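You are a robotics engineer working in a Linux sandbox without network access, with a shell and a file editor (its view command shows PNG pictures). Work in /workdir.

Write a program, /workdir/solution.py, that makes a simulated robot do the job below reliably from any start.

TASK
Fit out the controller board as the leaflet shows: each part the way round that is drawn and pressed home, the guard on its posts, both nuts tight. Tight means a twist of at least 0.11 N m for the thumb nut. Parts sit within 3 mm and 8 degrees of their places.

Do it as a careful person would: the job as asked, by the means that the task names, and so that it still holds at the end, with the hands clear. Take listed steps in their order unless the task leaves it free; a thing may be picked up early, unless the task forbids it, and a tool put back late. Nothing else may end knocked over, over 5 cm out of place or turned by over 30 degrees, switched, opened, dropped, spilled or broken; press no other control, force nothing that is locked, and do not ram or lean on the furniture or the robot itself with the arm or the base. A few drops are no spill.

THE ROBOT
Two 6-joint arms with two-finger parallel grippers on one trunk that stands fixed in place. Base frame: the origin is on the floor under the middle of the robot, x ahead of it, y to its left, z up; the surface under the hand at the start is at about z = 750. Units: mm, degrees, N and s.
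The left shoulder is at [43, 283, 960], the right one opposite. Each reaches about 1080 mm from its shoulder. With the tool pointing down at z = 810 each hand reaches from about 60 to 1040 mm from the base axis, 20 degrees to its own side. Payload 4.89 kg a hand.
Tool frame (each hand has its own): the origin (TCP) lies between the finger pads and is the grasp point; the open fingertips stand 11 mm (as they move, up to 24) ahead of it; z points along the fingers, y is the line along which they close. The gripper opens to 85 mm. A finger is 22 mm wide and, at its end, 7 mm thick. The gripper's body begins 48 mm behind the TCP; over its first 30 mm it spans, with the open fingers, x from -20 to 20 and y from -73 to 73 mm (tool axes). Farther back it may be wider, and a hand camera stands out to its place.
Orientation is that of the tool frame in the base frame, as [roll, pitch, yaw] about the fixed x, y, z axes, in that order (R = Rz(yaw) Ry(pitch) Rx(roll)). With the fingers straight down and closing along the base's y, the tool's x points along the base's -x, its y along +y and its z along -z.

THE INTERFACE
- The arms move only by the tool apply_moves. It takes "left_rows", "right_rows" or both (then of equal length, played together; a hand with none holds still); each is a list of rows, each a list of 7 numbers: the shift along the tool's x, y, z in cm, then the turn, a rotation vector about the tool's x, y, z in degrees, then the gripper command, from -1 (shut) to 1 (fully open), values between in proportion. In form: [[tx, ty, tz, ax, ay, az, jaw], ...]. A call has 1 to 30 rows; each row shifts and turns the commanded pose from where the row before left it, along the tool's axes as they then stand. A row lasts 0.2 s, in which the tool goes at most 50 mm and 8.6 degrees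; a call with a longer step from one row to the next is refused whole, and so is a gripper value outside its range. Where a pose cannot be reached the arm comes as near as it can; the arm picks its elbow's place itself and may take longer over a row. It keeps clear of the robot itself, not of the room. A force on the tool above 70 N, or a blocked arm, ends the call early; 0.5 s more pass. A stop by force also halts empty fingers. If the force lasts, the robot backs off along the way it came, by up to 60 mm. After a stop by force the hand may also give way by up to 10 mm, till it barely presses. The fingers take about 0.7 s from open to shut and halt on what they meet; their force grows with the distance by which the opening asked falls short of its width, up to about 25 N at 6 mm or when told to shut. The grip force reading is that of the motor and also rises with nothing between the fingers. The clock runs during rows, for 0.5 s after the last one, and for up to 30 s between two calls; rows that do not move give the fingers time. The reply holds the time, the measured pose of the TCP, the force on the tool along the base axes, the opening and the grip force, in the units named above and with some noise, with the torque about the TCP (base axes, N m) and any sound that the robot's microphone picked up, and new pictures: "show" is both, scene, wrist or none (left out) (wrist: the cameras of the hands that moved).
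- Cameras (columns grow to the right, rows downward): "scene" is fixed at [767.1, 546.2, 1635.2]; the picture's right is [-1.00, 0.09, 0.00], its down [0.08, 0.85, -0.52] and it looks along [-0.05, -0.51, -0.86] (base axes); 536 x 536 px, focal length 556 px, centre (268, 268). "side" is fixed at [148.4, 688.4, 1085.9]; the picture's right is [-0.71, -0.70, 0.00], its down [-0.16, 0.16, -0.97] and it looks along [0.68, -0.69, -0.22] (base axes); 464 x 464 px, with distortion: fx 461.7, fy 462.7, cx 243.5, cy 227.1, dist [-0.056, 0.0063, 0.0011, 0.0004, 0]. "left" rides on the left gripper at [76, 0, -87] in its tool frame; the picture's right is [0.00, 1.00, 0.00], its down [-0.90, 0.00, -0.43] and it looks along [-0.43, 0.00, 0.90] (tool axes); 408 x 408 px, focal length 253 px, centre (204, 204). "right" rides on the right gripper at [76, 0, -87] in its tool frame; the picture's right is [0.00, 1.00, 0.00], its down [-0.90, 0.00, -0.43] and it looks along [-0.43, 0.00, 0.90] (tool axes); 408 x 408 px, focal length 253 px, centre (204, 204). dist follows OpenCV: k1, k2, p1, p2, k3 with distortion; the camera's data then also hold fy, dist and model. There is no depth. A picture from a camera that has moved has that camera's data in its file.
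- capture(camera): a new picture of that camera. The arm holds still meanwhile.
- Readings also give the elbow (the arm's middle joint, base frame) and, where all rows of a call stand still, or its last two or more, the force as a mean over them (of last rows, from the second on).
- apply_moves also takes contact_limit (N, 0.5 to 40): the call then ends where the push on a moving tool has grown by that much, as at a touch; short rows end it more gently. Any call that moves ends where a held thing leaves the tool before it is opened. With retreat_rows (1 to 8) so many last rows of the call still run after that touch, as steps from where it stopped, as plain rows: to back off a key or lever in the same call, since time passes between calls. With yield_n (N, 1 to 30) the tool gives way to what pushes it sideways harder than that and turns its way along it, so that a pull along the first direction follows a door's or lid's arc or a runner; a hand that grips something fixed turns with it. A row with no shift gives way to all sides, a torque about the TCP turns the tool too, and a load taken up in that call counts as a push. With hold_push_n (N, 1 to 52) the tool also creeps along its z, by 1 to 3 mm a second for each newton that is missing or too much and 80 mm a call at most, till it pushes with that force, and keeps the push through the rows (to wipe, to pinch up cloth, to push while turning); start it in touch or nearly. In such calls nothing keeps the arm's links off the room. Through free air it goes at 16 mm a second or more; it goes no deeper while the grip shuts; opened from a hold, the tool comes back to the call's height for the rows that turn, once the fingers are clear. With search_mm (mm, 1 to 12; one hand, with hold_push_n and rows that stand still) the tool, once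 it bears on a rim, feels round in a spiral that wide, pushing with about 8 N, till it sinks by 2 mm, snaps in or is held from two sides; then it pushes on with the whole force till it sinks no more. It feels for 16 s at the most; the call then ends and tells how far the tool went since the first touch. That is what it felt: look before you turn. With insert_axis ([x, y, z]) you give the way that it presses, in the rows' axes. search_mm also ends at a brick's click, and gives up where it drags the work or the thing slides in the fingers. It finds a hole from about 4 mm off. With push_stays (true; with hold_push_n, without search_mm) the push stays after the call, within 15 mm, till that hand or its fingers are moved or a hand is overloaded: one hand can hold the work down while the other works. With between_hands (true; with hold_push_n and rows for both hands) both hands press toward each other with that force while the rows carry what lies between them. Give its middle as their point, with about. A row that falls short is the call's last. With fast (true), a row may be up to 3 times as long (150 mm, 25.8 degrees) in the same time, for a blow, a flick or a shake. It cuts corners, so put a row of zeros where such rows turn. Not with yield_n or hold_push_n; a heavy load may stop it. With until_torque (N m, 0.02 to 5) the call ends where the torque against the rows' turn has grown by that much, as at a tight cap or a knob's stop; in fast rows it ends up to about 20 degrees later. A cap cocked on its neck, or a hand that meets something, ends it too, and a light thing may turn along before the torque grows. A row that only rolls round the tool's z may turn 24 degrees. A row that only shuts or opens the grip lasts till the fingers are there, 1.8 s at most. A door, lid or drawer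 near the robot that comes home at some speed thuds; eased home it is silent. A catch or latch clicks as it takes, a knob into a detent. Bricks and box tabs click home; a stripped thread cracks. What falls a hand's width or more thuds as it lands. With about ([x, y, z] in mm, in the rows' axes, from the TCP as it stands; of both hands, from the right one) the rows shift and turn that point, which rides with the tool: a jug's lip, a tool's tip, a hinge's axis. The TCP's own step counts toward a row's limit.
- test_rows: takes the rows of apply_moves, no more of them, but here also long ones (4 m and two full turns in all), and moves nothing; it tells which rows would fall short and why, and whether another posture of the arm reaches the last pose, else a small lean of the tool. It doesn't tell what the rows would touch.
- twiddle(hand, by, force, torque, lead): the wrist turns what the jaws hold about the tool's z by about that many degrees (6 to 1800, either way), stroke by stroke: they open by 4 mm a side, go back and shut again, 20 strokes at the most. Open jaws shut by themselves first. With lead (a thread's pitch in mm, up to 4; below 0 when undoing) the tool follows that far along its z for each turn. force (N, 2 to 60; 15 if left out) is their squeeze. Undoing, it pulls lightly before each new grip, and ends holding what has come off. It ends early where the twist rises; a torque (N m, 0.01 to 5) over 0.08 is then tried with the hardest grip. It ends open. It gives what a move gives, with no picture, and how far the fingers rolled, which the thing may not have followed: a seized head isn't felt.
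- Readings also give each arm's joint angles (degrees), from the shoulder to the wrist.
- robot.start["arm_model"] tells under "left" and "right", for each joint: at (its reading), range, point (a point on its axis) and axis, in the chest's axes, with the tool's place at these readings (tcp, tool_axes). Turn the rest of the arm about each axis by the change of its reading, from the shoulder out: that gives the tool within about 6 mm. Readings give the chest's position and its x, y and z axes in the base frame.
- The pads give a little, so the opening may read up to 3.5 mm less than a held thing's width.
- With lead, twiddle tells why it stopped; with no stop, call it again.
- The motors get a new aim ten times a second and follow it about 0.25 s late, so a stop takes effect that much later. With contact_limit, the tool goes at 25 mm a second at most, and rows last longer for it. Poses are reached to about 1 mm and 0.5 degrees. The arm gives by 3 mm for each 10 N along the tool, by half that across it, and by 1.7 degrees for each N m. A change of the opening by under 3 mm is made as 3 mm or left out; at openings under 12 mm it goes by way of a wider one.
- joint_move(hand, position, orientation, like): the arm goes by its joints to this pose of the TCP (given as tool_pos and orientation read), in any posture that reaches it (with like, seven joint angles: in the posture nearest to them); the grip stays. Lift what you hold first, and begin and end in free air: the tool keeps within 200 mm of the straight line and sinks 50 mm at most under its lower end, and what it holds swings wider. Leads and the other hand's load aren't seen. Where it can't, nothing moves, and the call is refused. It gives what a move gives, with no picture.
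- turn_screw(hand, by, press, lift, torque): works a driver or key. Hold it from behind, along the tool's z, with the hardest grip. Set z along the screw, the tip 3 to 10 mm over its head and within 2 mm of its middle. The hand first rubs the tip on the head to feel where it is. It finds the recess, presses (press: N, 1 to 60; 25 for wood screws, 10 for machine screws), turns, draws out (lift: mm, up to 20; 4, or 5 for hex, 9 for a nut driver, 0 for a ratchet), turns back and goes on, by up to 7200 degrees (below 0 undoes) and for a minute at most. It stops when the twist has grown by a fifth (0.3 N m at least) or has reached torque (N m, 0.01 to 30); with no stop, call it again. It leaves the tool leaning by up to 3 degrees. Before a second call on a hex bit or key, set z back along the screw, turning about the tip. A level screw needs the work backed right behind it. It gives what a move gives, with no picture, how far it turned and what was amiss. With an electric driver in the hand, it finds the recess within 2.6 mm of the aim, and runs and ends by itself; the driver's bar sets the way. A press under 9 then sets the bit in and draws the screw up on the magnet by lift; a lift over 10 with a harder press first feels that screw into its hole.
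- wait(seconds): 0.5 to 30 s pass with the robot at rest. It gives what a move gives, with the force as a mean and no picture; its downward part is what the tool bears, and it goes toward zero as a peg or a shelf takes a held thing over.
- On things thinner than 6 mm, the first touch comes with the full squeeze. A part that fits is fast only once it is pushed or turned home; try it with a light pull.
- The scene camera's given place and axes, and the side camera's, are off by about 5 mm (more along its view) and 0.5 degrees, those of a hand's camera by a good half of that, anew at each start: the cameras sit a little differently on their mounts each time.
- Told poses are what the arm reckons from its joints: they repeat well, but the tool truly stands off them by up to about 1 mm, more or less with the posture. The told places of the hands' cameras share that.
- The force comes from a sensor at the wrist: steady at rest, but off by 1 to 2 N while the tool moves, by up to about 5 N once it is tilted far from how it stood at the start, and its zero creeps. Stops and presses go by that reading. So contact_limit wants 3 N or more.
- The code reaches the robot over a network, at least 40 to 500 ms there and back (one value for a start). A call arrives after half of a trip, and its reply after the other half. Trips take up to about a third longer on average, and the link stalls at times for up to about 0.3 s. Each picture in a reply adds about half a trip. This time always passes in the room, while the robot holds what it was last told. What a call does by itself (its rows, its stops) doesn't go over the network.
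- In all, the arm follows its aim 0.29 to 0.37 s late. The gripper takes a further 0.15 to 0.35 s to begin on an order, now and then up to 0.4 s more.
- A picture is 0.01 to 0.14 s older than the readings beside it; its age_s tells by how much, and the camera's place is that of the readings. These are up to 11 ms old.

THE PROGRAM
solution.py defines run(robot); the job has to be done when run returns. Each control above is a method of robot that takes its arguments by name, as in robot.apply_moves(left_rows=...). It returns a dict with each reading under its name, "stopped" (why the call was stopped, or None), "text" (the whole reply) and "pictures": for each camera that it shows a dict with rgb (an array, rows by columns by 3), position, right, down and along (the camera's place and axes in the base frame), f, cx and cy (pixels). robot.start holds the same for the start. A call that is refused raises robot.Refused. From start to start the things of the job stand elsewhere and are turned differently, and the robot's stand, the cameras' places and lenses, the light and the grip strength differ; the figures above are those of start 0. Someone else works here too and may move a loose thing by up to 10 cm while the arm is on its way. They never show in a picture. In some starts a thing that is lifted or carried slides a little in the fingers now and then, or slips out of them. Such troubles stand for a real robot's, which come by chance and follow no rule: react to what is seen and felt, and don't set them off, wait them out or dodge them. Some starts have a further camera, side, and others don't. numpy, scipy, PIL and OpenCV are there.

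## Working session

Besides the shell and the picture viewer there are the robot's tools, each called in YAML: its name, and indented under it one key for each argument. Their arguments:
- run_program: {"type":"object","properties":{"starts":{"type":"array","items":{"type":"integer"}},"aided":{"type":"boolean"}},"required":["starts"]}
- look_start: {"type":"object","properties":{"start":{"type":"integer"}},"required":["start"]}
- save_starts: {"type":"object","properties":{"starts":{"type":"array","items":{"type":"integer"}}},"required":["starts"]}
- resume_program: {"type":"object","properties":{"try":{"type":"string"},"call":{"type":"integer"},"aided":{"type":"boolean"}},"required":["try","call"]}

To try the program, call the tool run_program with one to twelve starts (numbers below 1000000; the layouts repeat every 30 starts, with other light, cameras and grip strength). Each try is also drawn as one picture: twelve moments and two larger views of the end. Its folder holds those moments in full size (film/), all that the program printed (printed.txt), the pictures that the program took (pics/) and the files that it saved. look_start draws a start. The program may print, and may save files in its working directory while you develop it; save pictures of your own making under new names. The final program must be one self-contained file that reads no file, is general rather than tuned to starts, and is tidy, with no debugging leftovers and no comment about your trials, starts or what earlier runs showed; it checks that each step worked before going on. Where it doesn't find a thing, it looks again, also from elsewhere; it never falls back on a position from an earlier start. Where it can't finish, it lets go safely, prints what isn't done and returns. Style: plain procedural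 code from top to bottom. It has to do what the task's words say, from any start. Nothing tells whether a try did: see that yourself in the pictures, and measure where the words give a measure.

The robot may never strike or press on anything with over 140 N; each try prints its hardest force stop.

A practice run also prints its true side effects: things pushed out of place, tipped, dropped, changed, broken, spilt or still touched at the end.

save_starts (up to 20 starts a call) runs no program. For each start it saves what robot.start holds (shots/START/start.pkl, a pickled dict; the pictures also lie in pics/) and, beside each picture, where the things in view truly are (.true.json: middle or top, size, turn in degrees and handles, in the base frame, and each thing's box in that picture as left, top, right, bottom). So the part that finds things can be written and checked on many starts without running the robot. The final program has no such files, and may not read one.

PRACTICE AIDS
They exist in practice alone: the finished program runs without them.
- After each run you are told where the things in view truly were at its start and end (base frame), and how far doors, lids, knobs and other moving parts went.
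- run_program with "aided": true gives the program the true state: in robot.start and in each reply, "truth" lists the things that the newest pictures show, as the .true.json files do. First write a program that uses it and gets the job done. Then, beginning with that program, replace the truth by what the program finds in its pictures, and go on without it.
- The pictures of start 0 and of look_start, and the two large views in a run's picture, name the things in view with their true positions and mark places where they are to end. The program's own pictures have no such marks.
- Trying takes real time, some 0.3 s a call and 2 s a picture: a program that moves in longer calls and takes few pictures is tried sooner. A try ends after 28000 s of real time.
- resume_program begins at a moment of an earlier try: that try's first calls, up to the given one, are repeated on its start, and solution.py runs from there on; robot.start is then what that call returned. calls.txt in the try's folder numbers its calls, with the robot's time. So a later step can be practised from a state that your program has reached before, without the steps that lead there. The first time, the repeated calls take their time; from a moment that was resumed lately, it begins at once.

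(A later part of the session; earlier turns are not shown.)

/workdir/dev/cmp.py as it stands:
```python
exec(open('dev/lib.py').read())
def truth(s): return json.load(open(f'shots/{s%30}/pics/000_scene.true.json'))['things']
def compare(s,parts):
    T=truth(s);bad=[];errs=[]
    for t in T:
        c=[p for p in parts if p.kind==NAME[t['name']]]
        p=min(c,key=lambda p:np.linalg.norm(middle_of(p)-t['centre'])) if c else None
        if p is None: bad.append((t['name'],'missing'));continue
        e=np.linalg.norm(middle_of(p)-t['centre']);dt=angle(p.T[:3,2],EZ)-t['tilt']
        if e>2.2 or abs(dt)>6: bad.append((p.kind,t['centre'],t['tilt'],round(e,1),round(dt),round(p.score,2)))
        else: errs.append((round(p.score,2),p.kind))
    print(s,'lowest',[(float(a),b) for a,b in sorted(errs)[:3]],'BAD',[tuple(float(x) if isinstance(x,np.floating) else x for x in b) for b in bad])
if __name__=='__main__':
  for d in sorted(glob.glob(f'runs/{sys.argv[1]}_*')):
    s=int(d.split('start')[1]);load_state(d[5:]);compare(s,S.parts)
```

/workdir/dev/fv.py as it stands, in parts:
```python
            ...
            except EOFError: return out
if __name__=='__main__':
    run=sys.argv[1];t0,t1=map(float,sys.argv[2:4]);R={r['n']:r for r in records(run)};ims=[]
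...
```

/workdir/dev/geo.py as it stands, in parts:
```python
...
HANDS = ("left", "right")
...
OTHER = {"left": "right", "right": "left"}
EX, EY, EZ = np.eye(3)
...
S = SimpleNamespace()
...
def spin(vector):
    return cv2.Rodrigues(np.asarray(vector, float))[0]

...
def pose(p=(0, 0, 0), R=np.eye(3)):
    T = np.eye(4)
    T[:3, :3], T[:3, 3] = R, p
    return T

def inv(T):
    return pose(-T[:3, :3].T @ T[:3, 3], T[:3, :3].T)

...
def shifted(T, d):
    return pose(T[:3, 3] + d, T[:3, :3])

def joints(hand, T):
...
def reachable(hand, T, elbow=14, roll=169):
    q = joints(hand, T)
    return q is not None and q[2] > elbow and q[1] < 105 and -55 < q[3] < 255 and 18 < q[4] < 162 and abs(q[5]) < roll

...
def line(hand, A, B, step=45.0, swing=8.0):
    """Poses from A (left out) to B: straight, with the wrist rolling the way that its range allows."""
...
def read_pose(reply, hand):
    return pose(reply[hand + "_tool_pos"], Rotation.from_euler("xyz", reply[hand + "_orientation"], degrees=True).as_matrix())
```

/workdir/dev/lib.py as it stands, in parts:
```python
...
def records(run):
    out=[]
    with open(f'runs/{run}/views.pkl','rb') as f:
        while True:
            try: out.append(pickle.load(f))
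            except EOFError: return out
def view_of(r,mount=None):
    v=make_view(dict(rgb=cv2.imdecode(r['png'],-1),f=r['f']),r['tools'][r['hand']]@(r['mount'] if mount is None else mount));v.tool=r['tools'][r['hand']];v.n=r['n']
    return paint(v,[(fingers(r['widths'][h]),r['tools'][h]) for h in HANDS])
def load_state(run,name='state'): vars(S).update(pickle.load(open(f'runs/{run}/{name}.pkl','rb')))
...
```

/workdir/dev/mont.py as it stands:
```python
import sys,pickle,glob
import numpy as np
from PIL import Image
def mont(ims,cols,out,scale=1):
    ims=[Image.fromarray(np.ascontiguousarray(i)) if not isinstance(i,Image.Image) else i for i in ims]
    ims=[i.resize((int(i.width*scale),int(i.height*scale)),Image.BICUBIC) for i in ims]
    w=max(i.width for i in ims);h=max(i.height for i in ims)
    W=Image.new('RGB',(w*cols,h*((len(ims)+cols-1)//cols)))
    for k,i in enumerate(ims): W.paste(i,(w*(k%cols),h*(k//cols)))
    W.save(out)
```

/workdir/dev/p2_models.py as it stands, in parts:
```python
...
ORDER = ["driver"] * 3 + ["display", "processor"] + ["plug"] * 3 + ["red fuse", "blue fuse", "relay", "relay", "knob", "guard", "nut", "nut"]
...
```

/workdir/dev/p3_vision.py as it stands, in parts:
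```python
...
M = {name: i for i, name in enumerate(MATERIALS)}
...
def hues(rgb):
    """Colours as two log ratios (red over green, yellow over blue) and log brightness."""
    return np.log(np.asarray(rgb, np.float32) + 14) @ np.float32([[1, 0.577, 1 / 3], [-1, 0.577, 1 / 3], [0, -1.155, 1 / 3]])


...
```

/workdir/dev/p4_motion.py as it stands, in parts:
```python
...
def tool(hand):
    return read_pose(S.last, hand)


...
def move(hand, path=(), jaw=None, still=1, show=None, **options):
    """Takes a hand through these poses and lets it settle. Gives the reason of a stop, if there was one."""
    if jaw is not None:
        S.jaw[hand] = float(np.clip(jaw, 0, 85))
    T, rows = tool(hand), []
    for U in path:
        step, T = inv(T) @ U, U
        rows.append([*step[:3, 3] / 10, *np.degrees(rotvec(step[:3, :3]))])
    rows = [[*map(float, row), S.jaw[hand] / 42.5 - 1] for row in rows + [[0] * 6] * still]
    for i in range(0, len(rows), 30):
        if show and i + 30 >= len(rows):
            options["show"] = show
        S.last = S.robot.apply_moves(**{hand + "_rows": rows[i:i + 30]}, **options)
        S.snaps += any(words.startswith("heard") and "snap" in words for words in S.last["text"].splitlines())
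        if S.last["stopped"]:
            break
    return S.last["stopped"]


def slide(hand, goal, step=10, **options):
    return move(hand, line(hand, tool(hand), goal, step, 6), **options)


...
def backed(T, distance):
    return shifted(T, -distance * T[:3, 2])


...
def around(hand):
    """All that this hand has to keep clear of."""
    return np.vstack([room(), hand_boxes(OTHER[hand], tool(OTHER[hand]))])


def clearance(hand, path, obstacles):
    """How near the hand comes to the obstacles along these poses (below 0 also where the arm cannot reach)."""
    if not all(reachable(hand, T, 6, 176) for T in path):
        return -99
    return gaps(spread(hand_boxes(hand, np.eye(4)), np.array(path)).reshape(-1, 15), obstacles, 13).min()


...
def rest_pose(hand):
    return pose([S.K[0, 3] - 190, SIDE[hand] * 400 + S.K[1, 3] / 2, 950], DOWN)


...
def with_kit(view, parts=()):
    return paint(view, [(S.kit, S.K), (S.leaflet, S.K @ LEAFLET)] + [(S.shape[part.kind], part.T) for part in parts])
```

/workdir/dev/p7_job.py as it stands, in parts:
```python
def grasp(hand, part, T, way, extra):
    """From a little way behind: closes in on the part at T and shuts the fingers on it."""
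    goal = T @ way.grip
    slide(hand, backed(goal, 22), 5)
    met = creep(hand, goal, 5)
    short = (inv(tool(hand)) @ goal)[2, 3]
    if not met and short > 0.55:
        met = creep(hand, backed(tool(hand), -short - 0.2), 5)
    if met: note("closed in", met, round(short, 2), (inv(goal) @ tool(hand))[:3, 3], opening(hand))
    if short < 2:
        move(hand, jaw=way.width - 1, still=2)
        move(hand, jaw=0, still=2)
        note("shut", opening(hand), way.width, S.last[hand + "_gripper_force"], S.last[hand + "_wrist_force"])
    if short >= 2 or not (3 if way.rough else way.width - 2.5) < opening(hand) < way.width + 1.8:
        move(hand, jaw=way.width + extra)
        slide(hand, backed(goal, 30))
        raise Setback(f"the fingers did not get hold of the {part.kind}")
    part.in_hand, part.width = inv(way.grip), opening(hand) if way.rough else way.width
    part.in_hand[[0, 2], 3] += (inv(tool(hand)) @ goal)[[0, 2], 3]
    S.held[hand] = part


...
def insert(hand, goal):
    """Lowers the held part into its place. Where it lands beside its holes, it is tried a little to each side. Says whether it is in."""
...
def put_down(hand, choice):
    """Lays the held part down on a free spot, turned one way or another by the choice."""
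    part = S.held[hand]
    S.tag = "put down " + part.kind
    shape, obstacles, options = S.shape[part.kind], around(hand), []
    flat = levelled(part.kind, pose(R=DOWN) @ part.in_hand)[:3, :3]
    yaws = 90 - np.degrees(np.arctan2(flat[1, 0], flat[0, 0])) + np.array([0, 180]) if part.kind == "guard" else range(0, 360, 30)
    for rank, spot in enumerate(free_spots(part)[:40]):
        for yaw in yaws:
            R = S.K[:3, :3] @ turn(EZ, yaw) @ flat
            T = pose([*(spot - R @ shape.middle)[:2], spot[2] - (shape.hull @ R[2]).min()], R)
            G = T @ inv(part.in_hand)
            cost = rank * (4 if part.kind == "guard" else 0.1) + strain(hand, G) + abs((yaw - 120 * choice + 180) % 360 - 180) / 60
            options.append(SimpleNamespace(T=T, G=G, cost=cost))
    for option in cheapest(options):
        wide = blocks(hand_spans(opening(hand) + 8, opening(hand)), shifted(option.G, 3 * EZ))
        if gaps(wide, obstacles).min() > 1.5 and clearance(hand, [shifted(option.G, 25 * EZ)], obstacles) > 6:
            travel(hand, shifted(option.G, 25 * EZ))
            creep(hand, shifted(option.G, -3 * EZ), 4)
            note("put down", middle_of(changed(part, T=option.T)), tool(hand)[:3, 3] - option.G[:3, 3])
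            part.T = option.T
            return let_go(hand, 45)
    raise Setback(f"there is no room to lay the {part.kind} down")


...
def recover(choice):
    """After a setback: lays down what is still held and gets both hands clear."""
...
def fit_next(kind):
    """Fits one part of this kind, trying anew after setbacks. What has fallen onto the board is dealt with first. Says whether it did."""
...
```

View /workdir/pics/a.png

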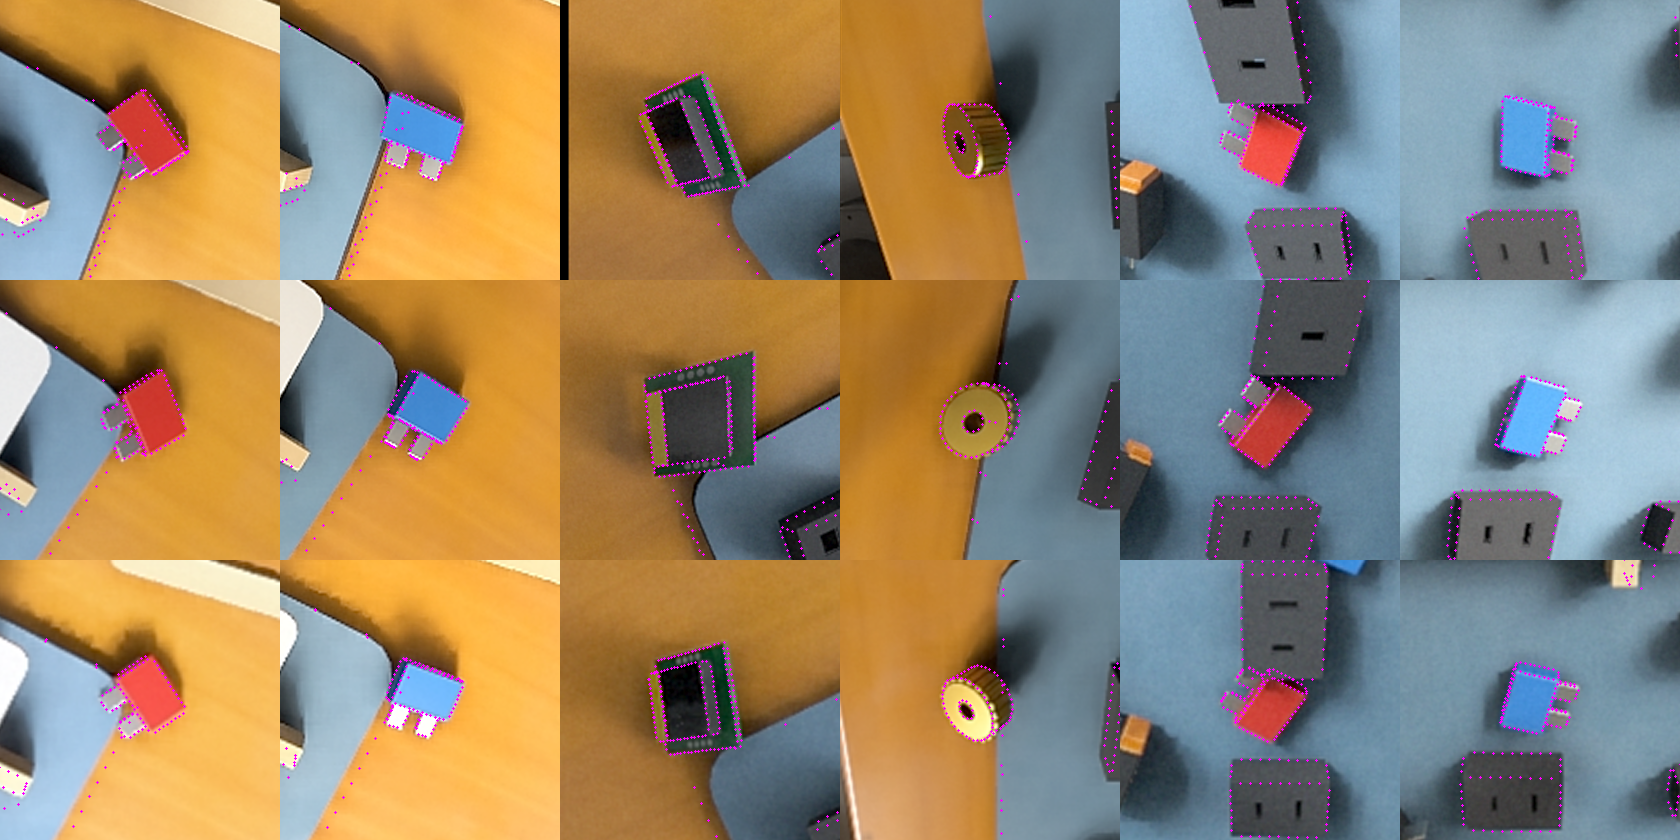

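```bash
cd /workdir; export OMP_NUM_THREADS=1; cat dev/learn2.py dev/em.py; cat > dev/wb.py <<'E'
exec(open('dev/lib.py').read())
names=['black','mat','pcb','plug','table','metal']
for run in sorted(glob.glob('runs/013*'))+sorted(glob.glob('runs/008*')):
    run=run[5:];load_state(run)
    R=records(run)
    for hand in HANDS:
        out={n:[] for n in names}
        for r in [r for r in R if r['tag']=='cal' and r['hand']==hand]:
            v=with_kit(view_of(r,S.mount[hand]));h=hues(v.rgb).reshape(-1,3)
            for n in names:
                m=cv2.erode((v.material.reshape(v.size,-1)==M[n]).astype('u1'),np.ones((5,5))).ravel()>0
                out[n].append(h[m])
        print(run[4:].ljust(8),hand[0],' | '.join('%s %5.2f %5.2f %4.1f'%(n[:3],*np.median(np.vstack(out[n]),0)) for n in names))
E
python dev/wb.py
```

```text
exec(open('dev/lib.py').read());exec(open('dev/cmp.py').read().split('\n',1)[1].split("if __name__")[0])
rng=np.random.default_rng(0);X={m:[] for m in MATERIALS}
for d in sorted(glob.glob('runs/008*')+glob.glob('runs/009*')):
    run=d[5:];load_state(run);s=int(run.split('start')[1]);TR=truth(s)
    good=[p for p in S.parts if any(NAME[t['name']]==p.kind and np.linalg.norm(middle_of(p)-t['centre'])<1.6 and abs(angle(p.T[:3,2],EZ)-t['tilt'])<7 for t in TR)]
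    lost=np.array([t['centre'] for t in TR if min(np.linalg.norm(middle_of(p)-t['centre']) for p in good)>2]+[[0,0,0]])
    for r in records(run):
        v=with_kit(view_of(r,S.mount[r['hand']]),good)
        img=cv2.GaussianBlur(v.rgb,(0,0),.6).reshape(-1,3);m=v.material.reshape(408,408).astype('u1');k=np.ones((3,3),'u1');k2=np.ones((2,2),'u1')
        inner=(cv2.erode(m,k)==cv2.dilate(m,k)).ravel()
        P=v.camera[:3,3]+rays_of(v,np.mgrid[:408,:408].reshape(2,-1)[::-1].T)*v.depth[:,None];W=carry(inv(S.K),P)
        ok=(W[:,0]<80)&(W[:,0]>-165)&(abs(W[:,1])<400)&(v.depth<300)&(v.depth>5)
        for c in lost: ok&=np.linalg.norm(P-c,axis=1)>40
        for n in MATERIALS:
            if n in('pad','other'): continue
            i=np.nonzero(inner&(v.material==M[n])&ok)[0]
            if len(i)>3: X[n].append(img[rng.choice(i,min(len(i),300))])
pickle.dump({n:np.vstack(X[n]) for n in X if X[n]},open('dev/pix2.pkl','wb'));print({n:sum(map(len,X[n])) for n in X})
exec(open('dev/lib.py').read())
A=pickle.load(open('dev/pix.pkl','rb'));B=pickle.load(open('dev/pix2.pkl','rb'));rng=np.random.default_rng(0)
def hu(rgb):
    c=np.log(np.asarray(rgb,float)+14);return np.stack([(c[...,0]-c[...,1])*1.,(c[...,0]+c[...,1]-2*c[...,2])/3**.5,c.mean(-1)],-1)
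def un(h):
    g=h[2]-h[0]/2+h[1]*3**.5/6;return np.exp([g+h[0],g,g+h[0]/2-h[1]*3**.5/2])-14
def pick(x,n): return x[rng.choice(len(x),n)]
X={n:hu(np.vstack([pick(A[n],1000 if n=='brass' else 2000),pick(B[n],3000)]) if n in B and n in A else pick(B[n] if n in B else A[n],4000)) for n in MATERIALS}
def kern(h,c,p):
    r=np.hypot(c[:,0],c[:,1])+1e-6;u=c[:,:2]/r[:,None];d=h[:,None]-c
    st,sr=p[0]+p[1]*r,p[0]+p[2]*r
    q=((d[...,:2]*u).sum(2)/sr)**2+((d[...,0]*u[:,1]-d[...,1]*u[:,0])/st)**2+(d[...,2]/p[3])**2
    return (1+q/4)**-3.5/(st*sr*p[3]),q
from scipy.cluster.vq import kmeans2
from scipy.optimize import minimize
p=np.array([.03,.03,.1,.2]);N=16
C={n:kmeans2(X[n]/(.05,.05,.2),N,minit='++',seed=1,iter=5)[0]*(.05,.05,.2) for n in X}
def dens(h,n):
    return kern(h,REF[n],np.array([.025,.015,.12,.2]))[0].mean(1)
REF={'mat':hu([list(bytes.fromhex(x)) for x in '2c3a42 344045 3b4f5b 445864 475d6c 556b77 567386 628195 6b8b9f 7393a7 7795a7'.split()]),'table':hu([list(bytes.fromhex(x)) for x in '412509 935616 ad6820 a96725 cb7c21 ba793d d68420 e59433 f0ad4f'.split()])}
for n in X:
    if n=='mat': X[n]=X[n][X[n][:,0]<0.0]
    elif n=='table': X[n]=X[n][X[n][:,0]>-0.01]
    elif n not in('other','pins','metal','bore'):
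        X[n]=X[n][dens(X[n],'mat')<30]
        if n not in('orange','brass'): X[n]=X[n][dens(X[n],'table')<3]
    C[n]=kmeans2(X[n]/(.05,.05,.12),N,minit='++',seed=1,iter=5)[0]*(.05,.05,.12)
p=np.array([.028,.016,.14,.2])
for it in range(1):
    for n in X:
        for _ in range(8):
            k,q=kern(X[n],C[n],p);w=k/(k.sum(1,keepdims=True)+1e-3)/(1+q/4)**.5;C[n]=(w.T@X[n])/w.sum(0)[:,None]
    f=lambda z:-np.mean([np.log(kern(X[n][::5],C[n],np.exp(z))[0].mean(1)+1e-2).mean() for n in X if n not in('pad','other')])
    r=minimize(f,np.log(p),method='Nelder-Mead',options=dict(maxfev=80));p=np.exp(r.x);print(np.round(p*100,1),r.fun)
out='SWATCHES = {\n';rows=[]
for n in X:
    sw=sorted([np.clip(np.rint(un(c)),0,255).astype(int) for c in C[n]],key=sum)
    out+='    "%s": "%s",\n'%(n,' '.join('%02x%02x%02x'%tuple(s) for s in sw))
    r=np.zeros((24,24*N+100,3),'u1')
    for j,s in enumerate(sw): r[:,100+24*j:124+24*j]=s
    cv2.putText(r,n,(2,16),0,.5,(255,255,255));rows.append(r)
open('dev/swatch_new.py','w').write(out+'}\n');Image.fromarray(np.vstack(rows)).save('pics/a.png')
for sc in (1,1.4):
  for a,b in (('black','mat'),('orange','table'),('brass','table'),('metal','mat'),('mat','black'),('table','orange'),('table','brass'),('navy','mat'),('plug','pcb')):
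    print(a,b,np.mean(np.clip(np.log(kern(X[a],C[a],p*sc)[0].mean(1)/kern(X[a],C[b],p*sc)[0].mean(1)),-2.5,2.5)).round(2),end='; ')
  print()
start10  l bla  0.05  0.09  4.3 | mat -0.17 -0.19  5.1 | pcb -0.77  0.10  4.4 | plu -0.64  0.26  4.7 | tab  0.31  1.20  5.1 | met  0.05  0.11  5.1
start10  r bla  0.00 -0.03  4.3 | mat -0.22 -0.31  5.1 | pcb -0.85 -0.02  4.4 | plu -0.69  0.14  4.7 | tab  0.37  1.19  5.1 | met  0.01 -0.01  5.2
start11  l bla  0.03  0.09  4.2 | mat -0.20 -0.20  4.9 | pcb -0.66  0.13  4.4 | plu -0.62  0.26  4.6 | tab  0.47  1.34  4.9 | met  0.04  0.12  5.0
start11  r bla  0.00  0.04  4.3 | mat -0.22 -0.24  5.0 | pcb -0.71  0.07  4.4 | plu -0.66  0.21  4.7 | tab  0.44  1.31  4.9 | met  0.01  0.06  5.1
start12  l bla -0.01 -0.01  4.3 | mat -0.22 -0.28  5.2 | pcb -1.06 -0.06  4.4 | plu -0.73  0.15  4.6 | tab  0.33  1.09  5.1 | met -0.01  0.02  5.0
start12  r bla  0.01 -0.00  4.4 | mat -0.17 -0.14  5.5 | pcb -1.07 -0.07  4.6 | plu -0.73  0.16  4.8 | tab  0.00  0.37  5.5 | met  0.00  0.02  5.3
start13  l bla  0.05  0.09  4.1 | mat -0.18 -0.20  4.9 | pcb -0.87  0.08  4.2 | plu -0.66  0.26  4.5 | tab  0.49  1.47  4.7 | met  0.05  0.12  4.9
start13  r bla  0.05  0.11  4.0 | mat -0.18 -0.18  4.9 | pcb -0.96  0.08  4.1 | plu -0.66  0.28  4.4 | tab  0.49  1.50  4.7 | met  0.05  0.14  4.9
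start14  l bla  0.03  0.01  4.2 | mat -0.19 -0.26  5.1 | pcb -1.01 -0.04  4.3 | plu -0.70  0.18  4.6 | tab  0.40  1.23  5.0 | met  0.02  0.05  5.0
start14  r bla  0.02  0.01  4.1 | mat -0.19 -0.26  5.0 | pcb -1.06 -0.06  4.2 | plu -0.71  0.18  4.5 | tab  0.40  1.21  5.0 | met  0.02  0.04  4.9
start15  l bla  0.02  0.02  4.2 | mat -0.20 -0.25  5.1 | pcb -0.80  0.04  4.3 | plu -0.67  0.19  4.6 | tab  0.40  1.20  5.0 | met  0.02  0.05  5.1
start15  r bla  0.02  0.04  4.2 | mat -0.20 -0.24  5.0 | pcb -0.81  0.05  4.3 | plu -0.67  0.21  4.6 | tab  0.41  1.27  4.9 | met  0.03  0.07  5.1
start16  l bla -0.01 -0.00  4.3 | mat -0.24 -0.28  5.1 | pcb -0.81  0.02  4.4 | plu -0.71  0.17  4.6 | tab  0.38  1.24  5.0 | met -0.01  0.02  5.1
start16  r bla  0.00  0.02  4.2 | mat -0.22 -0.26  5.0 | pcb -0.81  0.03  4.3 | plu -0.70  0.19  4.6 | tab  0.40  1.26  5.0 | met  0.00  0.04  5.0
start3   l bla  0.02  0.01  4.3 | mat -0.19 -0.25  5.1 | pcb -1.07 -0.06  4.4 | plu -0.71  0.18  4.7 | tab  0.26  0.86  5.1 | met  0.02  0.04  5.0
start3   r bla  0.00 -0.01  4.1 | mat -0.21 -0.28  5.0 | pcb -1.11 -0.09  4.2 | plu -0.73  0.16  4.5 | tab  0.24  0.80  5.0 | met  0.00  0.02  5.0
start5   l bla  0.00  0.02  4.0 | mat -0.23 -0.26  4.9 | pcb -1.07 -0.05  4.1 | plu -0.72  0.19  4.4 | tab  0.45  1.47  4.8 | met  0.00  0.05  4.7
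start5   r bla -0.04 -0.02  4.1 | mat -0.26 -0.30  5.0 | pcb -1.14 -0.10  4.2 | plu -0.77  0.16  4.5 | tab  0.40  1.41  4.9 | met -0.04  0.01  4.9
start7   l bla  0.00  0.00  4.2 | mat -0.22 -0.27  5.1 | pcb -0.82  0.02  4.3 | plu -0.69  0.18  4.6 | tab  0.40  1.29  5.0 | met  0.01  0.03  5.1
start7   r bla -0.06 -0.07  4.2 | mat -0.28 -0.36  5.1 | pcb -0.89 -0.07  4.3 | plu -0.75  0.10  4.6 | tab  0.35  1.21  4.9 | met -0.05 -0.05  5.0
start8   l bla -0.03 -0.06  4.1 | mat -0.27 -0.35  4.9 | pcb -0.86 -0.06  4.2 | plu -0.72  0.10  4.5 | tab  0.41  1.26  4.8 | met -0.03 -0.04  4.9
start8   r bla -0.07 -0.11  4.1 | mat -0.31 -0.40  4.9 | pcb -0.93 -0.11  4.2 | plu -0.77  0.06  4.5 | tab  0.38  1.21  4.8 | met -0.07 -0.09  5.0
start9   l bla  0.01 -0.02  4.3 | mat -0.21 -0.29  5.1 | pcb -1.10 -0.11  4.4 | plu -0.72  0.15  4.7 | tab  0.28  1.28  5.0 | met  0.01  0.01  5.1
start9   r bla -0.02 -0.07  4.1 | mat -0.25 -0.34  4.9 | pcb -1.13 -0.16  4.1 | plu -0.75  0.10  4.5 | tab  0.41  1.30  4.9 | met -0.01 -0.04  4.8
start0   l bla  0.02  0.03  4.0 | mat -0.20 -0.26  4.6 | pcb -0.94  0.01  4.2 | plu -0.71  0.22  4.5 | tab  0.48  1.35  4.5 | met  0.01  0.05  4.7
start0   r bla  0.03  0.04  4.0 | mat -0.19 -0.23  4.9 | pcb -0.98  0.01  4.2 | plu -0.70  0.23  4.5 | tab  0.51  1.50  4.8 | met  0.03  0.06  4.8
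start1   l bla  0.05  0.08  4.1 | mat -0.18 -0.20  5.0 | pcb -1.00  0.02  4.2 | plu -0.68  0.25  4.4 | tab  0.41  1.31  5.0 | met  0.05  0.11  4.9
start1   r bla  0.02  0.03  4.0 | mat -0.20 -0.25  5.0 | pcb -1.04 -0.04  4.1 | plu -0.70  0.20  4.4 | tab  0.45  1.42  4.9 | met  0.03  0.06  4.8
start10  l bla  0.05  0.09  4.2 | mat -0.18 -0.20  5.0 | pcb -0.77  0.10  4.3 | plu -0.63  0.26  4.5 | tab  0.41  1.38  5.0 | met  0.05  0.11  5.0
start10  r bla  0.00 -0.03  4.2 | mat -0.23 -0.31  5.0 | pcb -0.84 -0.03  4.3 | plu -0.69  0.14  4.6 | tab  0.43  1.30  4.9 | met  0.01 -0.00  5.0
start22  l bla -0.02  0.01  3.9 | mat -0.25 -0.29  4.5 | pcb -0.73  0.03  4.0 | plu -0.67  0.16  4.2 | tab  0.45  1.30  4.4 | met -0.01  0.03  4.7
start22  r bla  0.00  0.02  3.9 | mat -0.23 -0.26  4.6 | pcb -0.73  0.05  4.1 | plu -0.65  0.18  4.3 | tab  0.46  1.32  4.5 | met -0.01  0.04  4.7
start26  l bla -0.01 -0.00  4.1 | mat -0.24 -0.29  5.0 | pcb -0.81  0.01  4.2 | plu -0.70  0.16  4.5 | tab  0.40  1.27  4.9 | met -0.01  0.02  5.0
start26  r bla  0.00  0.01  4.2 | mat -0.23 -0.28  5.0 | pcb -0.85  0.01  4.3 | plu -0.69  0.18  4.6 | tab  0.43  1.37  4.9 | met  0.01  0.03  5.1
start4   l bla -0.04 -0.05  3.9 | mat -0.27 -0.35  4.7 | pcb -0.75 -0.02  4.1 | plu -0.71  0.11  4.3 | tab  0.41  1.22  4.6 | met -0.04 -0.02  4.7
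start4   r bla  0.00  0.00  4.0 | mat -0.23 -0.29  4.7 | pcb -0.73  0.03  4.1 | plu -0.68  0.17  4.4 | tab  0.45  1.27  4.6 | met  0.00  0.03  4.8
start6   l bla -0.04 -0.04  3.9 | mat -0.27 -0.32  4.7 | pcb -1.08 -0.08  4.0 | plu -0.75  0.12  4.3 | tab  0.40  1.32  4.6 | met -0.05 -0.01  4.7
start6   r bla -0.03 -0.04  3.9 | mat -0.25 -0.31  4.8 | pcb -1.10 -0.11  4.1 | plu -0.76  0.14  4.4 | tab  0.42  1.32  4.7 | met -0.04 -0.02  4.8
start7   l bla  0.00  0.01  4.1 | mat -0.23 -0.28  5.0 | pcb -0.83  0.02  4.2 | plu -0.69  0.17  4.4 | tab  0.44  1.38  4.9 | met  0.01  0.03  5.0
start7   r bla -0.06 -0.07  4.1 | mat -0.29 -0.36  5.0 | pcb -0.89 -0.07  4.2 | plu -0.74  0.10  4.4 | tab  0.38  1.27  4.9 | met -0.05 -0.04  4.9
```

```bash
cd /workdir; export OMP_NUM_THREADS=1; cat > dev/sim.py <<'E'
"""Kinematic stand-in: perfect vision and contacts, to test plans and routes."""
exec(open('dev/lib.py').read())
import traceback, copy
VERB=int(os.environ.get('V','0'))
LOG=[]
def note(*a):
    LOG.append(' '.join(map(str,a)))
    if VERB>1 or VERB and a[0] in('SETBACK','STAGING','NUDGE','=====','plan','take','put down','DETOUR'): print('%6.0f'%S.last['time'],*a,flush=True)
def remember(*a): pass
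def save_state(*a): pass
def truth_near(p): return ''
def test_error(kind): return np.zeros(3)
class Fake:
    class Refused(Exception): pass
    def __init__(s):
        s.T={h:rest_pose(h) for h in HANDS};s.w=dict.fromkeys(HANDS,85.);s.t=0;s.stop=dict.fromkeys(HANDS,0.)
    def reply(s):
        r=dict(time=s.t,stopped=None,text='',pictures={})
        for h in HANDS:
            r.update({h+'_tool_pos':s.T[h][:3,3].copy(),h+'_orientation':Rotation.from_matrix(s.T[h][:3,:3]).as_euler('xyz',degrees=True),h+'_width':s.w[h],h+'_wrist_force':np.zeros(3),h+'_gripper_force':30})
        return r
    def apply_moves(s,**k):
        for h in HANDS:
            for row in k.get(h+'_rows',[]):
                assert np.linalg.norm(row[:3])<=5.001 and -1<=row[6]<=1,row
                assert np.linalg.norm(row[3:6])<=8.61 or (np.linalg.norm(row[3:5])<1e-3 and abs(row[5])<=24),row
                s.T[h]=s.T[h]@pose(np.array(row[:3])*10,spin(np.radians(row[3:6])));s.t+=.2
                s.w[h]=max((row[6]+1)*42.5,s.stop[h])
                if s.w[h]>s.stop[h]+2: s.stop[h]=0
                if not reachable(h,s.T[h],0,180): note('SETBACK','UNREACHABLE ROW',h,s.T[h][:3,3],joints(h,s.T[h]),getattr(S,'tag',''))
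        s.t+=.9
        return s.reply()
    def joint_move(s,hand,position,orientation,like=None):
        s.T[hand]=pose(position,Rotation.from_euler('xyz',orientation,degrees=True).as_matrix());s.t+=4;note('SETBACK','JOINTMOVE');return s.reply()
    def twiddle(s,**k):
        s.t+=170;return {**s.reply(),'stopped':'torque'}
def snap(hand): return SimpleNamespace(tool=tool(hand),camera=tool(hand)@S.mount[hand])
def with_kit(v,parts=()): return v
def follow_kit(*a): return True
def _fit(kind,T): return SimpleNamespace(kind=kind,T=T,score=1.,share=.4,off=0.)
def polish(views,kind,T): return _fit(kind,T)
def search(views,kind,place,reach=9,guesses=()): return _fit(kind,guesses[0])
def glance(view,part,T,*a): return _fit(part.kind,T)
def detect(views,wanted): return [p for p in ALL if not p.fitted]
_grasp=grasp
def grasp(hand,part,T,way,extra):
    S.robot.stop[hand]=0;slide(hand,backed(T@way.grip,22),5);S.robot.w[hand]=way.width+extra
    _m=globals()['move']
    def m(h,path=(),jaw=None,**k):
        if jaw is not None and jaw<way.width: S.robot.stop[h]=way.width
        return _m(h,path,jaw,**k)
    globals()['move']=m
    try: _grasp(hand,part,T,way,extra)
    finally: globals()['move']=_m
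def bear(hand,force,floor):
    slide(hand,shifted(tool(hand),(floor+3-tool(hand)[2,3])*EZ),3);S.snaps=int(np.random.rand()<.5 or force>25)
def play(run,state='state',K=None,kinds=ORDER):
    global ALL
    load_state(run,state);LOG.clear();np.random.seed(0)
    if K is not None:
        K=pose([*K,754])
        for p in S.parts: p.T=K@inv(S.K)@p.T
        S.K=K
    ALL=list(S.parts);S.lost=False;S.snaps=0;S.held=dict.fromkeys(HANDS);S.jaw=dict.fromkeys(HANDS,85.)
    S.robot=Fake();S.last=S.robot.reply();failed=[];t0=time.process_time()
    todo=list(ORDER)
    for p in S.parts:
        if p.fitted: todo.remove(p.kind)
    for kind in todo:
        if kind not in kinds or not any(p.kind==kind and not p.fitted for p in ALL): continue
        note('=====',kind)
        try:
            if not fit_next(kind):
                failed.append(kind);recover(0)
        except Exception as e:
            failed.append(kind+'!'+str(e)[:50]);VERB and traceback.print_exc();S.held=dict.fromkeys(HANDS);S.robot.__init__();S.last=S.robot.reply()
    tr={}
    for l in LOG:
        if l.startswith(('SETBACK','STAGING','NUDGE')):
            k=' '.join(l.split()[:3]) if not l.startswith('SETBACK') else l[8:70];tr[k]=tr.get(k,0)+1
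    print(run,S.K[:2,3].round(),'parts',len(ALL),'t %.0f cpu %.0f'%(S.last['time'],time.process_time()-t0),'FAILED' if failed else 'ok',failed or '',tr or '',flush=True)
if __name__=='__main__':
    kinds=os.environ.get('KINDS','').split(',') if os.environ.get('KINDS') else ORDER
    for a in sys.argv[1:]:
        a=a.replace('runs/','').split(':')
        play(a[0],a[1] if len(a)>1 and a[1] else 'state',eval(a[2]) if len(a)>2 else None,kinds)
E
sed -i 's/S.jaw\[hand\] \/ 42.5 - 1\]/min(S.jaw[hand] \/ 42.5 - 1, 1)]/' dev/p4_motion.py
ls runs/013_start11/*.pkl runs/013_start14/*.pkl | xargs -n1 basename | tr '\n' ' '
cat > /tmp/d1.py <<'E'
import sys;sys.argv=['x']
exec(open('dev/sim.py').read().split("if __name__")[0])
VERB=1
_travel=travel
def travel(hand,goal,jaw=None,show=None):
    try: _travel(hand,goal,jaw,show)
    except Setback:
        ob=around(hand);A=tool(hand)
        print(hand,'from',A[:3,3],joints(hand,A),'to',goal[:3,3],goal[:3,2],joints(hand,goal),'clear',clearance(hand,[A],ob),clearance(hand,[goal],ob),'other',tool(OTHER[hand])[:3,3])
        for T in line(hand,shifted(A,max(0,854-A[2,3])*EZ),shifted(goal,max(0,854-goal[2,3])*EZ),80,30): print('   ',T[:3,3],joints(hand,T),clearance(hand,[T],ob))
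        for h in (10,20,30,40,60): print(h,clearance(hand,[shifted(goal,h*EZ)],ob),clearance(hand,[backed(goal,h)],ob))
        raise SystemExit
for a in (('013_start11','at143',None,['display']),('013_start11','at191',None,['processor']),('013_start14','state',None,['driver'])):
    try: play(*a)
    except SystemExit: pass
E
python /tmp/d1.py
```

```text
at103.pkl at143.pkl at16.pkl at191.pkl at66.pkl fits.pkl state.pkl truth.pkl views.pkl at14.pkl fits.pkl state.pkl truth.pkl views.pkl      0 ===== display
     7 plan display right 27.8 10 [ 0. -0. -1.] [ 0.   -0.   -3.47] 14.2
right from [ 530.03 -374.86  950.  ] [-11.     1.55 117.92 119.47  90.   -11.  ] to [583.15 326.65 808.32] [ 0.15  0.06 -0.99] [ 47.51  66.53  37.75 112.68  93.67  18.66] clear 156.85675799489164 -11.642977437104463 other [530.03 425.14 950.  ]
    [ 535.93 -296.92  939.33] [ -1.54   4.56 116.79 122.27  89.56  -4.71] 145.7008342368414
    [ 541.83 -218.97  928.67] [  7.5    9.   113.86 124.81  89.43   1.16] 125.67837387324425
    [ 547.74 -141.03  918.  ] [ 15.78  14.47 109.16 126.66  89.57   6.27] 112.61210974159827
    [553.64 -63.08 907.33] [ 23.14  20.68 102.75 127.51  89.95  10.44] 100.36035729615611
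    [559.54  14.86 896.67] [ 29.56  27.46  94.63 127.16  90.51  13.66] 91.5961494436221
    [565.44  92.81 886.  ] [ 35.1   34.78  84.7  125.47  91.2   15.98] 82.9158304810907
    [571.35 170.75 875.33] [ 39.86  42.83  72.58 122.26  91.97  17.52] 75.57849985401846
    [577.25 248.7  864.67] [ 43.97  52.12  57.26 117.03  92.8   18.37] 27.49044384590422
    [583.15 326.65 854.  ] [ 47.51  64.38  35.23 108.01  93.67  18.66] -13.105602883752027
10 -11.509941738272587 -11.64297743710452
20 -11.376906039440712 -11.642977437104435
30 -11.243870340608836 -11.642977437104506
40 -11.110834641776961 -11.642977437104477
60 -17.982503548127497 -18.79096999889053
     0 ===== processor
     9 plan processor left 44.8 10 [-0.87  0.   -0.5 ] [0.58 0.   5.64] 15.8
left from [819.19 364.98 837.44] [ -5.99  45.14  72.26 117.39  90.   144.06] to [780.84 387.72 802.15] [ 0.6  -0.37 -0.71] [-19.1   43.75 108.13 183.77  56.83 -45.44] clear 3.3538722051909033 -2.158332108274024 other [ 530.21 -374.81  950.  ]
    [813.71 368.23 854.  ] [ -7.61  41.1   78.62 124.65  85.94 116.03] 20.192824670805848
    [808.23 371.48 854.  ] [ -9.34  38.75  85.08 133.5   81.61  88.25] 23.59914979638404
    [802.75 374.73 854.  ] [-11.17  37.04  90.94 142.21  77.03  60.74] 29.034561929075828
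    [797.27 377.98 854.  ] [-13.09  36.01  96.22 150.89  72.23  33.56] 32.12233636790046
    [791.79 381.23 854.  ] [-15.07  35.7  100.92 159.64  67.23   6.74] 30.046366802051246
    [786.31 384.47 854.  ] [-17.08  36.16 104.99 168.54  62.08 -19.63] 27.244325430875165
    [780.84 387.72 854.  ] [-19.1   37.44 108.37 177.7   56.83 -45.44] 19.303552819106983
10 6.789051446170642 7.421573761349848
20 16.275800277144704 16.555798486015487
30 17.455918776086662 17.59615879536654
40 17.455918776086662 24.702944968107154
60 27.455009027950666 38.916517313588386
     0 ===== driver
     8 plan driver left 20.8 10 [0.   0.97 0.26] [ 0.   -2.82 -2.9 ] 13.4
left from [835.55 224.25 801.14] [  3.4   47.18  83.21 150.07  86.35 154.07] to [842.58 232.73 820.31] [-0.01 -0.03 -1.  ] [  3.26  52.09  61.7  113.31  88.01  76.45] clear 5.843742993323678 -3.2760839783462927 other [ 579.81 -400.15  950.  ]
    [837.89 227.08 854.  ] [  3.34  44.36  75.77 133.08  86.85 128.11] 17.087539782471893
    [840.23 229.9  854.  ] [  3.29  46.8   68.5  121.52  87.41 102.24] 16.841162380003567
    [842.58 232.73 854.  ] [  3.26  50.14  60.11 109.77  88.01  76.45] 13.317515953282822
10 -1.7211333527260706 -1.7275188320888688
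20 2.1755056162006596 2.1627346574749353
30 12.175505616187706 12.156349178099191
40 13.317515953282793 14.685670123285831
60 13.317515953282793 15.369747208287379
```

```bash
cd /workdir; export OMP_NUM_THREADS=1; grep -n "" runs/013_start11/moves.txt | sed -n '196,222p' | cut -c1-170; echo; sed -n '/===== blue fuse/,$p' runs/013_start7/log.txt | grep -v "not a number" | cut -c1-200 | head -70; grep -v REFUSED runs/013_start7/moves.txt | tail -12 | cut -c1-170
```

```text
196:196 651.0 cpu 0.3 apply_m left 3  [793.5, 331.3, 800.6] [-179.8, 30.0, -136.0] [-0.9, -0.8, -0.1] 29.6 
197:197 655.1 cpu 0.0 apply_m left 15 {'contact_limit': 5} [801.8, 338.5, 780.9] [179.8, 30.0, -136.6] [-0.8, -0.7, -0.1] 29.6 
198:198 656.9 cpu 0.0 apply_m left 2  [801.8, 338.5, 781.0] [179.8, 30.0, -136.6] [-0.5, -0.9, 0.0] 18.7 
199:199 658.9 cpu 0.0 apply_m left 2  [801.8, 338.5, 781.0] [179.8, 30.0, -136.6] [-0.5, -0.7, 0.2] 18.7 
200:200 661.4 cpu 0.0 apply_m left 7  [801.7, 338.6, 804.5] [179.8, 30.0, -136.6] [-0.6, -0.4, -0.6] 18.7 
201:201 667.1 cpu 0.2 apply_m left 22  [698.1, -183.1, 809.9] [179.9, 29.8, -149.8] [-0.7, -0.5, -0.3] 18.7 
202:202 671.0 cpu 0.0 apply_m left 17 {'contact_limit': 4} [698.0, -183.4, 784.9] [179.9, 30.4, -150.3] [-0.5, -0.6, 0.7] 18.7 stopped in row 15 (left hand): the force on
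203:203 672.7 cpu 0.0 apply_m left 1  [697.9, -183.4, 784.9] [179.9, 30.3, -150.3] [-0.7, -0.6, 0.0] 26.9 
204:204 675.1 cpu 0.0 apply_m left 7  [678.7, -194.4, 823.9] [179.9, 30.3, -150.3] [-0.4, -0.6, -0.7] 26.9 
205:205 677.8 cpu 0.0 apply_m left 8  [663.3, -203.3, 854.2] [179.9, 30.3, -150.3] [-0.4, -0.7, -0.4] 26.9 
206:206 681.0 cpu 0.5 apply_m left 8  [648.4, -212.2, 884.6] [179.9, 30.3, -150.3] [-0.4, -0.6, -1.0] 26.9 
207:207 684.1 cpu 0.4 apply_m left 8  [632.7, -221.3, 915.0] [179.9, 30.3, -150.3] [-0.3, -0.7, -0.7] 26.9 
208:208 686.8 cpu 0.8 apply_m left 8  [625.8, -224.5, 928.4] [179.9, 30.3, -150.3] [-0.3, -0.6, -0.7] 26.9 
209:209 688.8 cpu 0.8 apply_m left 8  [625.8, -224.6, 928.2] [179.9, 30.3, -150.3] [-0.2, -0.7, -0.6] 26.9 
210:210 690.8 cpu 0.7 apply_m left 8  [625.8, -224.6, 928.2] [179.9, 30.3, -150.3] [-0.2, -0.7, -0.9] 26.9 
211:211 692.8 cpu 0.8 apply_m left 8  [625.8, -224.5, 928.2] [179.9, 30.3, -150.3] [-0.3, -0.7, -0.7] 26.9 
212:212 694.9 cpu 0.7 apply_m left 8  [625.8, -224.5, 928.2] [179.9, 30.3, -150.3] [-0.2, -0.7, -0.7] 26.9 
213:213 696.9 cpu 0.8 apply_m left 8  [625.8, -224.6, 928.2] [179.9, 30.3, -150.3] [-0.2, -0.7, -0.7] 26.9 
214:214 699.0 cpu 0.8 apply_m left 8  [625.8, -224.6, 928.2] [179.9, 30.3, -150.3] [-0.3, -0.7, -0.6] 26.9 
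215:215 701.1 cpu 0.8 apply_m left 8  [625.8, -224.6, 928.2] [179.9, 30.3, -150.3] [-0.2, -0.8, -1.0] 26.9 
216:216 703.1 cpu 0.8 apply_m left 8  [625.8, -224.5, 928.2] [179.9, 30.3, -150.3] [-0.2, -0.6, -0.7] 26.9 
217:217 705.2 cpu 0.8 apply_m left 8  [625.8, -224.5, 928.2] [179.9, 30.3, -150.3] [-0.2, -0.6, -0.8] 26.9 

 1037.7 ===== blue fuse call 414
 1046.4 inspect blue fuse right [ 830.05 -211.78  757.49] moved [ 0.14  0.42 -1.11] 9.4 tilt 90.0 score 1.0 0.34 ('blue fuse', [830.0, -212.0, 757.0], -1.0, 90)
 1046.4 STAGING blue fuse right False 19.1 10 14.4
 1059.2 glance blue fuse [-0.01 -0.16 -0.  ] 0.0 score 0.85 0.26
 1069.7 shut 19.2 19.1 19.4 [-0.4, -0.5, 1.0]
 1082.1 put down [772.53  49.97 757.55] [ 0.27 -0.37 -0.85]
 1097.0 kit [-1.15  0.3  -1.21] [-0.   -0.    0.13] 0.23
 1097.0 inspect blue fuse left [772.4   50.02 755.47] moved [-0.13  0.05 -2.09] 0.0 tilt 90.0 score 1.22 0.43 ('blue fuse', [772.0, 50.0, 757.0], 15.0, 90)
 1097.0 STAGING blue fuse right False 19.0 10 12.1
 1114.1 glance blue fuse [ 0.54 -0.78  0.31] 0.0 score 0.64 0.17
 1123.4 shut 18.8 19.0 23.2 [-0.7, -0.7, 4.1]
 1134.9 put down [771.94  49.99 757.39] [ 0.17 -0.63 -2.19]
 1149.9 kit [-0.57 -0.18 -1.28] [-0.    0.    0.21] 0.28
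 1149.9 inspect blue fuse left [768.68  44.89 755.56] moved [-2.69 -4.92 -0.55] 0.0 tilt 90.0 score 1.17 0.42 ('blue fuse', [769.0, 45.0, 757.0], -7.0, 90)
 1149.9 plan blue fuse left 19.0 10 [ 0. -1.  0.] [ 0.   -1.24 -5.95] 14.1
 1162.2 glance blue fuse [-0.36 -0.19 -0.23] 0.0 score 0.97 0.34
 1171.6 shut 19.2 19.0 19.8 [0.0, 0.1, -0.2]
 1190.4 other hand sees [-1.76  0.69 -1.35] [ 0.14 -0.49  1.79] score 0.8 0.44
 1190.4 take 5.5 [ 0.  0. -1.] [0.   0.   5.18] 4.9
 1203.4 shut 5.5 5.5 21.4 [-0.8, 0.2, 1.2]
 1217.1 kit [ 1.5  -0.02  0.2 ] [-0.    0.    0.01] 0.24
 1217.1 glance blue fuse [-0.52 -0.   -0.34] 0.0 score 0.3 0.12
 1228.0 other hand sees [1.07 0.93 0.95] [ 2.2  -0.51  1.62] score 0.49 0.31
 1231.1       >> apply_moves stopped in row 7 (right hand): the held thing left the tool; the commanded pose is now the measured one
 1233.2 SETBACK blue fuse the right hand was stopped: stopped in row 7 (right hand): the held thing left the tool; the commanded pose is now the measured one
 1263.3 kit [-0.16  0.37  1.19] [-0.    0.    0.07] 0.37
 1263.3 surveyed missing 0 [('guard', [868.0, -325.0, 769.0], 1.02), ('knob', [784.0, -201.0, 762.0], 1.15), ('nut', [937.0, 256.0, 760.0], 0.86), ('nut', [745.0, -158.0, 755.0], 0.83), ('relay', [901
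 1287.9 kit [-0.92  0.23 -0.96] [0.   0.01 0.03] 0.31
 1287.9 inspect blue fuse left [826.35  55.42 769.2 ] moved [ 0.92 -0.43  1.22] 3.7 tilt 3.7 score 0.86 0.36 ('blue fuse', [827.0, 56.0, 776.0], 4.0, 180)
 1287.9 plan blue fuse left 5.5 10 [-0.26  0.   -0.97] [1.51 0.   3.97] 15.4
 1295.7 glance blue fuse [0.06 0.18 0.04] 0.0 score 0.53 0.21
 1304.7 shut 5.5 5.5 22.0 [-0.2, -0.4, -0.3]
 1311.3 glance blue fuse [-0.21  0.31 -0.15] 0.0 score 0.31 0.22
 1316.8 homed (0, 0) [0.69 0.01 9.58] [ 0.    0.1  -0.01] 16.9
 1326.9    bear 5.9:0 3.1:0 0.2:1 0.1:6 -0.0:10 -0.0:13 -0.1:15 -0.1:18
 1332.0 IN blue fuse [ 0.69 -0.39 -0.12]
 1349.0    bear 6.5:4 6.4:8 6.3:13 6.2:17 6.2:22 6.2:27 6.2:30 6.1:33
 1349.0 pressed 6.1 5 [-4.0, 2.0, 35.2]
 1355.9 SETBACK blue fuse the blue fuse does not go home
 1367.3 kit [ 0.53 -0.59  1.14] [0.   0.   0.05] 0.32
 1367.3 inspect blue fuse right [ 833.63 -106.38  779.46] moved [ 0.76 -1.02  0.66] 3.4 tilt 3.3 score 0.73 0.25 ('blue fuse', [833.0, -106.0, 785.0], 90.0, 180)
 1367.3 SETBACK blue fuse the right hand finds no free way
 1367.3 FAILED blue fuse
 1367.3 Traceback (most recent call last):
  File "solution.py", line 1723, in run
    recover(0)
    ~~~~~~~^^^
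  File "solution.py", line 1607, in recover
    rest(hand)
    ~~~~^^^^^^
  File "solution.py", line 872, in rest
    travel(hand, rest_pose(hand))
    ~~~~~~^^^^^^^^^^^^^^^^^^^^^^^
  File "solution.py", line 859, in travel
    stop = move(hand, path, show=show)
  File "solution.py", line 770, in move
    S.last = S.robot.apply_moves(**{hand + "_rows": rows[i:i + 30]}, **options)
             ~~~~~~~~~~~~~~~~~~~^^^^^^^^^^^^^^^^^^^^^^^^^^^^^^^^^^^^^^^^^^^^^^^
  File "solution.py", line 1695, in call
    try: r = getattr(self.robot, name)(**k)
             ~~~~~~~~~~~~~~~~~~~~~~~~~^^^^^
           ~~~~~~~~~~~~^^

 1367.3 Traceback (most recent call last):
  File "solution.py", line 1723, in run
    recover(0)
522 1346.4 cpu 0.0 apply_m left 2  [831.2, -103.8, 818.1] [-177.0, 4.5, -179.8] [-2.4, 2.0, 29.3] 0.0 
523 1347.7 cpu 0.0 apply_m left 2  [831.3, -103.7, 818.1] [-176.9, 4.6, -179.8] [-3.2, 1.6, 32.4] 0.0 
524 1349.0 cpu 0.0 apply_m left 2  [831.3, -103.8, 818.0] [-176.9, 4.6, -179.8] [-4.0, 2.0, 35.2] 0.0 
525 1350.2 cpu 0.0 apply_m left 2  [831.4, -103.8, 818.2] [-177.0, 4.4, -179.8] [-0.8, -0.1, 17.7] 0.0 
526 1351.5 cpu 0.0 apply_m left 2  [831.5, -103.9, 818.3] [-177.2, 4.2, -179.9] [-1.6, 1.0, 11.6] 0.0 
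527 1352.8 cpu 0.0 apply_m left 2  [831.4, -103.8, 818.5] [-177.2, 4.3, -179.8] [1.2, -1.1, 6.3] 0.0 
528 1354.0 cpu 0.0 apply_m left 2  [831.5, -103.9, 818.5] [-177.3, 4.1, -179.8] [-0.3, 0.1, 5.6] 0.0 
529 1355.9 cpu 0.0 apply_m left 5  [831.0, -103.6, 855.9] [-177.3, 4.0, -179.9] [0.1, -0.1, -0.7] 0.0 
530 1359.4 cpu 0.0 apply_m left 13  [682.0, 375.6, 949.7] [-179.8, 0.2, 179.9] [0.2, -0.2, -0.1] 0.0 
531 1362.8 cpu 0.0 apply_m right 13 {'show': 'wrist'} [778.8, -40.8, 814.3] [-179.9, 0.1, -89.8] [-1.0, -0.8, 1.0] 85.2 
532 1364.7 cpu 0.1 apply_m right 4 {'show': 'wrist'} [880.2, -41.5, 812.3] [-179.9, 0.2, -89.8] [-0.6, -0.7, 1.3] 85.2 
533 1367.3 cpu 0.1 apply_m right 8 {'show': 'wrist'} [824.6, -119.3, 812.4] [-170.9, 3.7, -89.3] [-0.4, -0.5, 1.4] 85.2 
```

```bash
cd /workdir; export OMP_NUM_THREADS=1; ls shots | head -40 | tr '\n' ' '; ls shots/8/pics; python - <<'E'
import sys;sys.path.insert(0,'dev')
from mont import *
import cv2,numpy as np
ims=[cv2.resize(cv2.imread(f'shots/{s}/pics/000_scene.png')[130:536,:,::-1],None,fx=1.5,fy=1.5,interpolation=cv2.INTER_CUBIC) for s in (8,11,5,26)]
mont(ims,2,'pics/a.png')
E
```

```text
0 1 10 11 12 13 14 15 16 17 18 19 2 20 21 22 23 24 25 26 27 28 29 3 4 5 6 7 8 9 000_left.json
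000_left.png
000_left.true.json
000_right.json
000_right.png
000_right.true.json
000_scene.json
000_scene.png
000_scene.true.json
000_side.json
000_side.png
000_side.true.json
```

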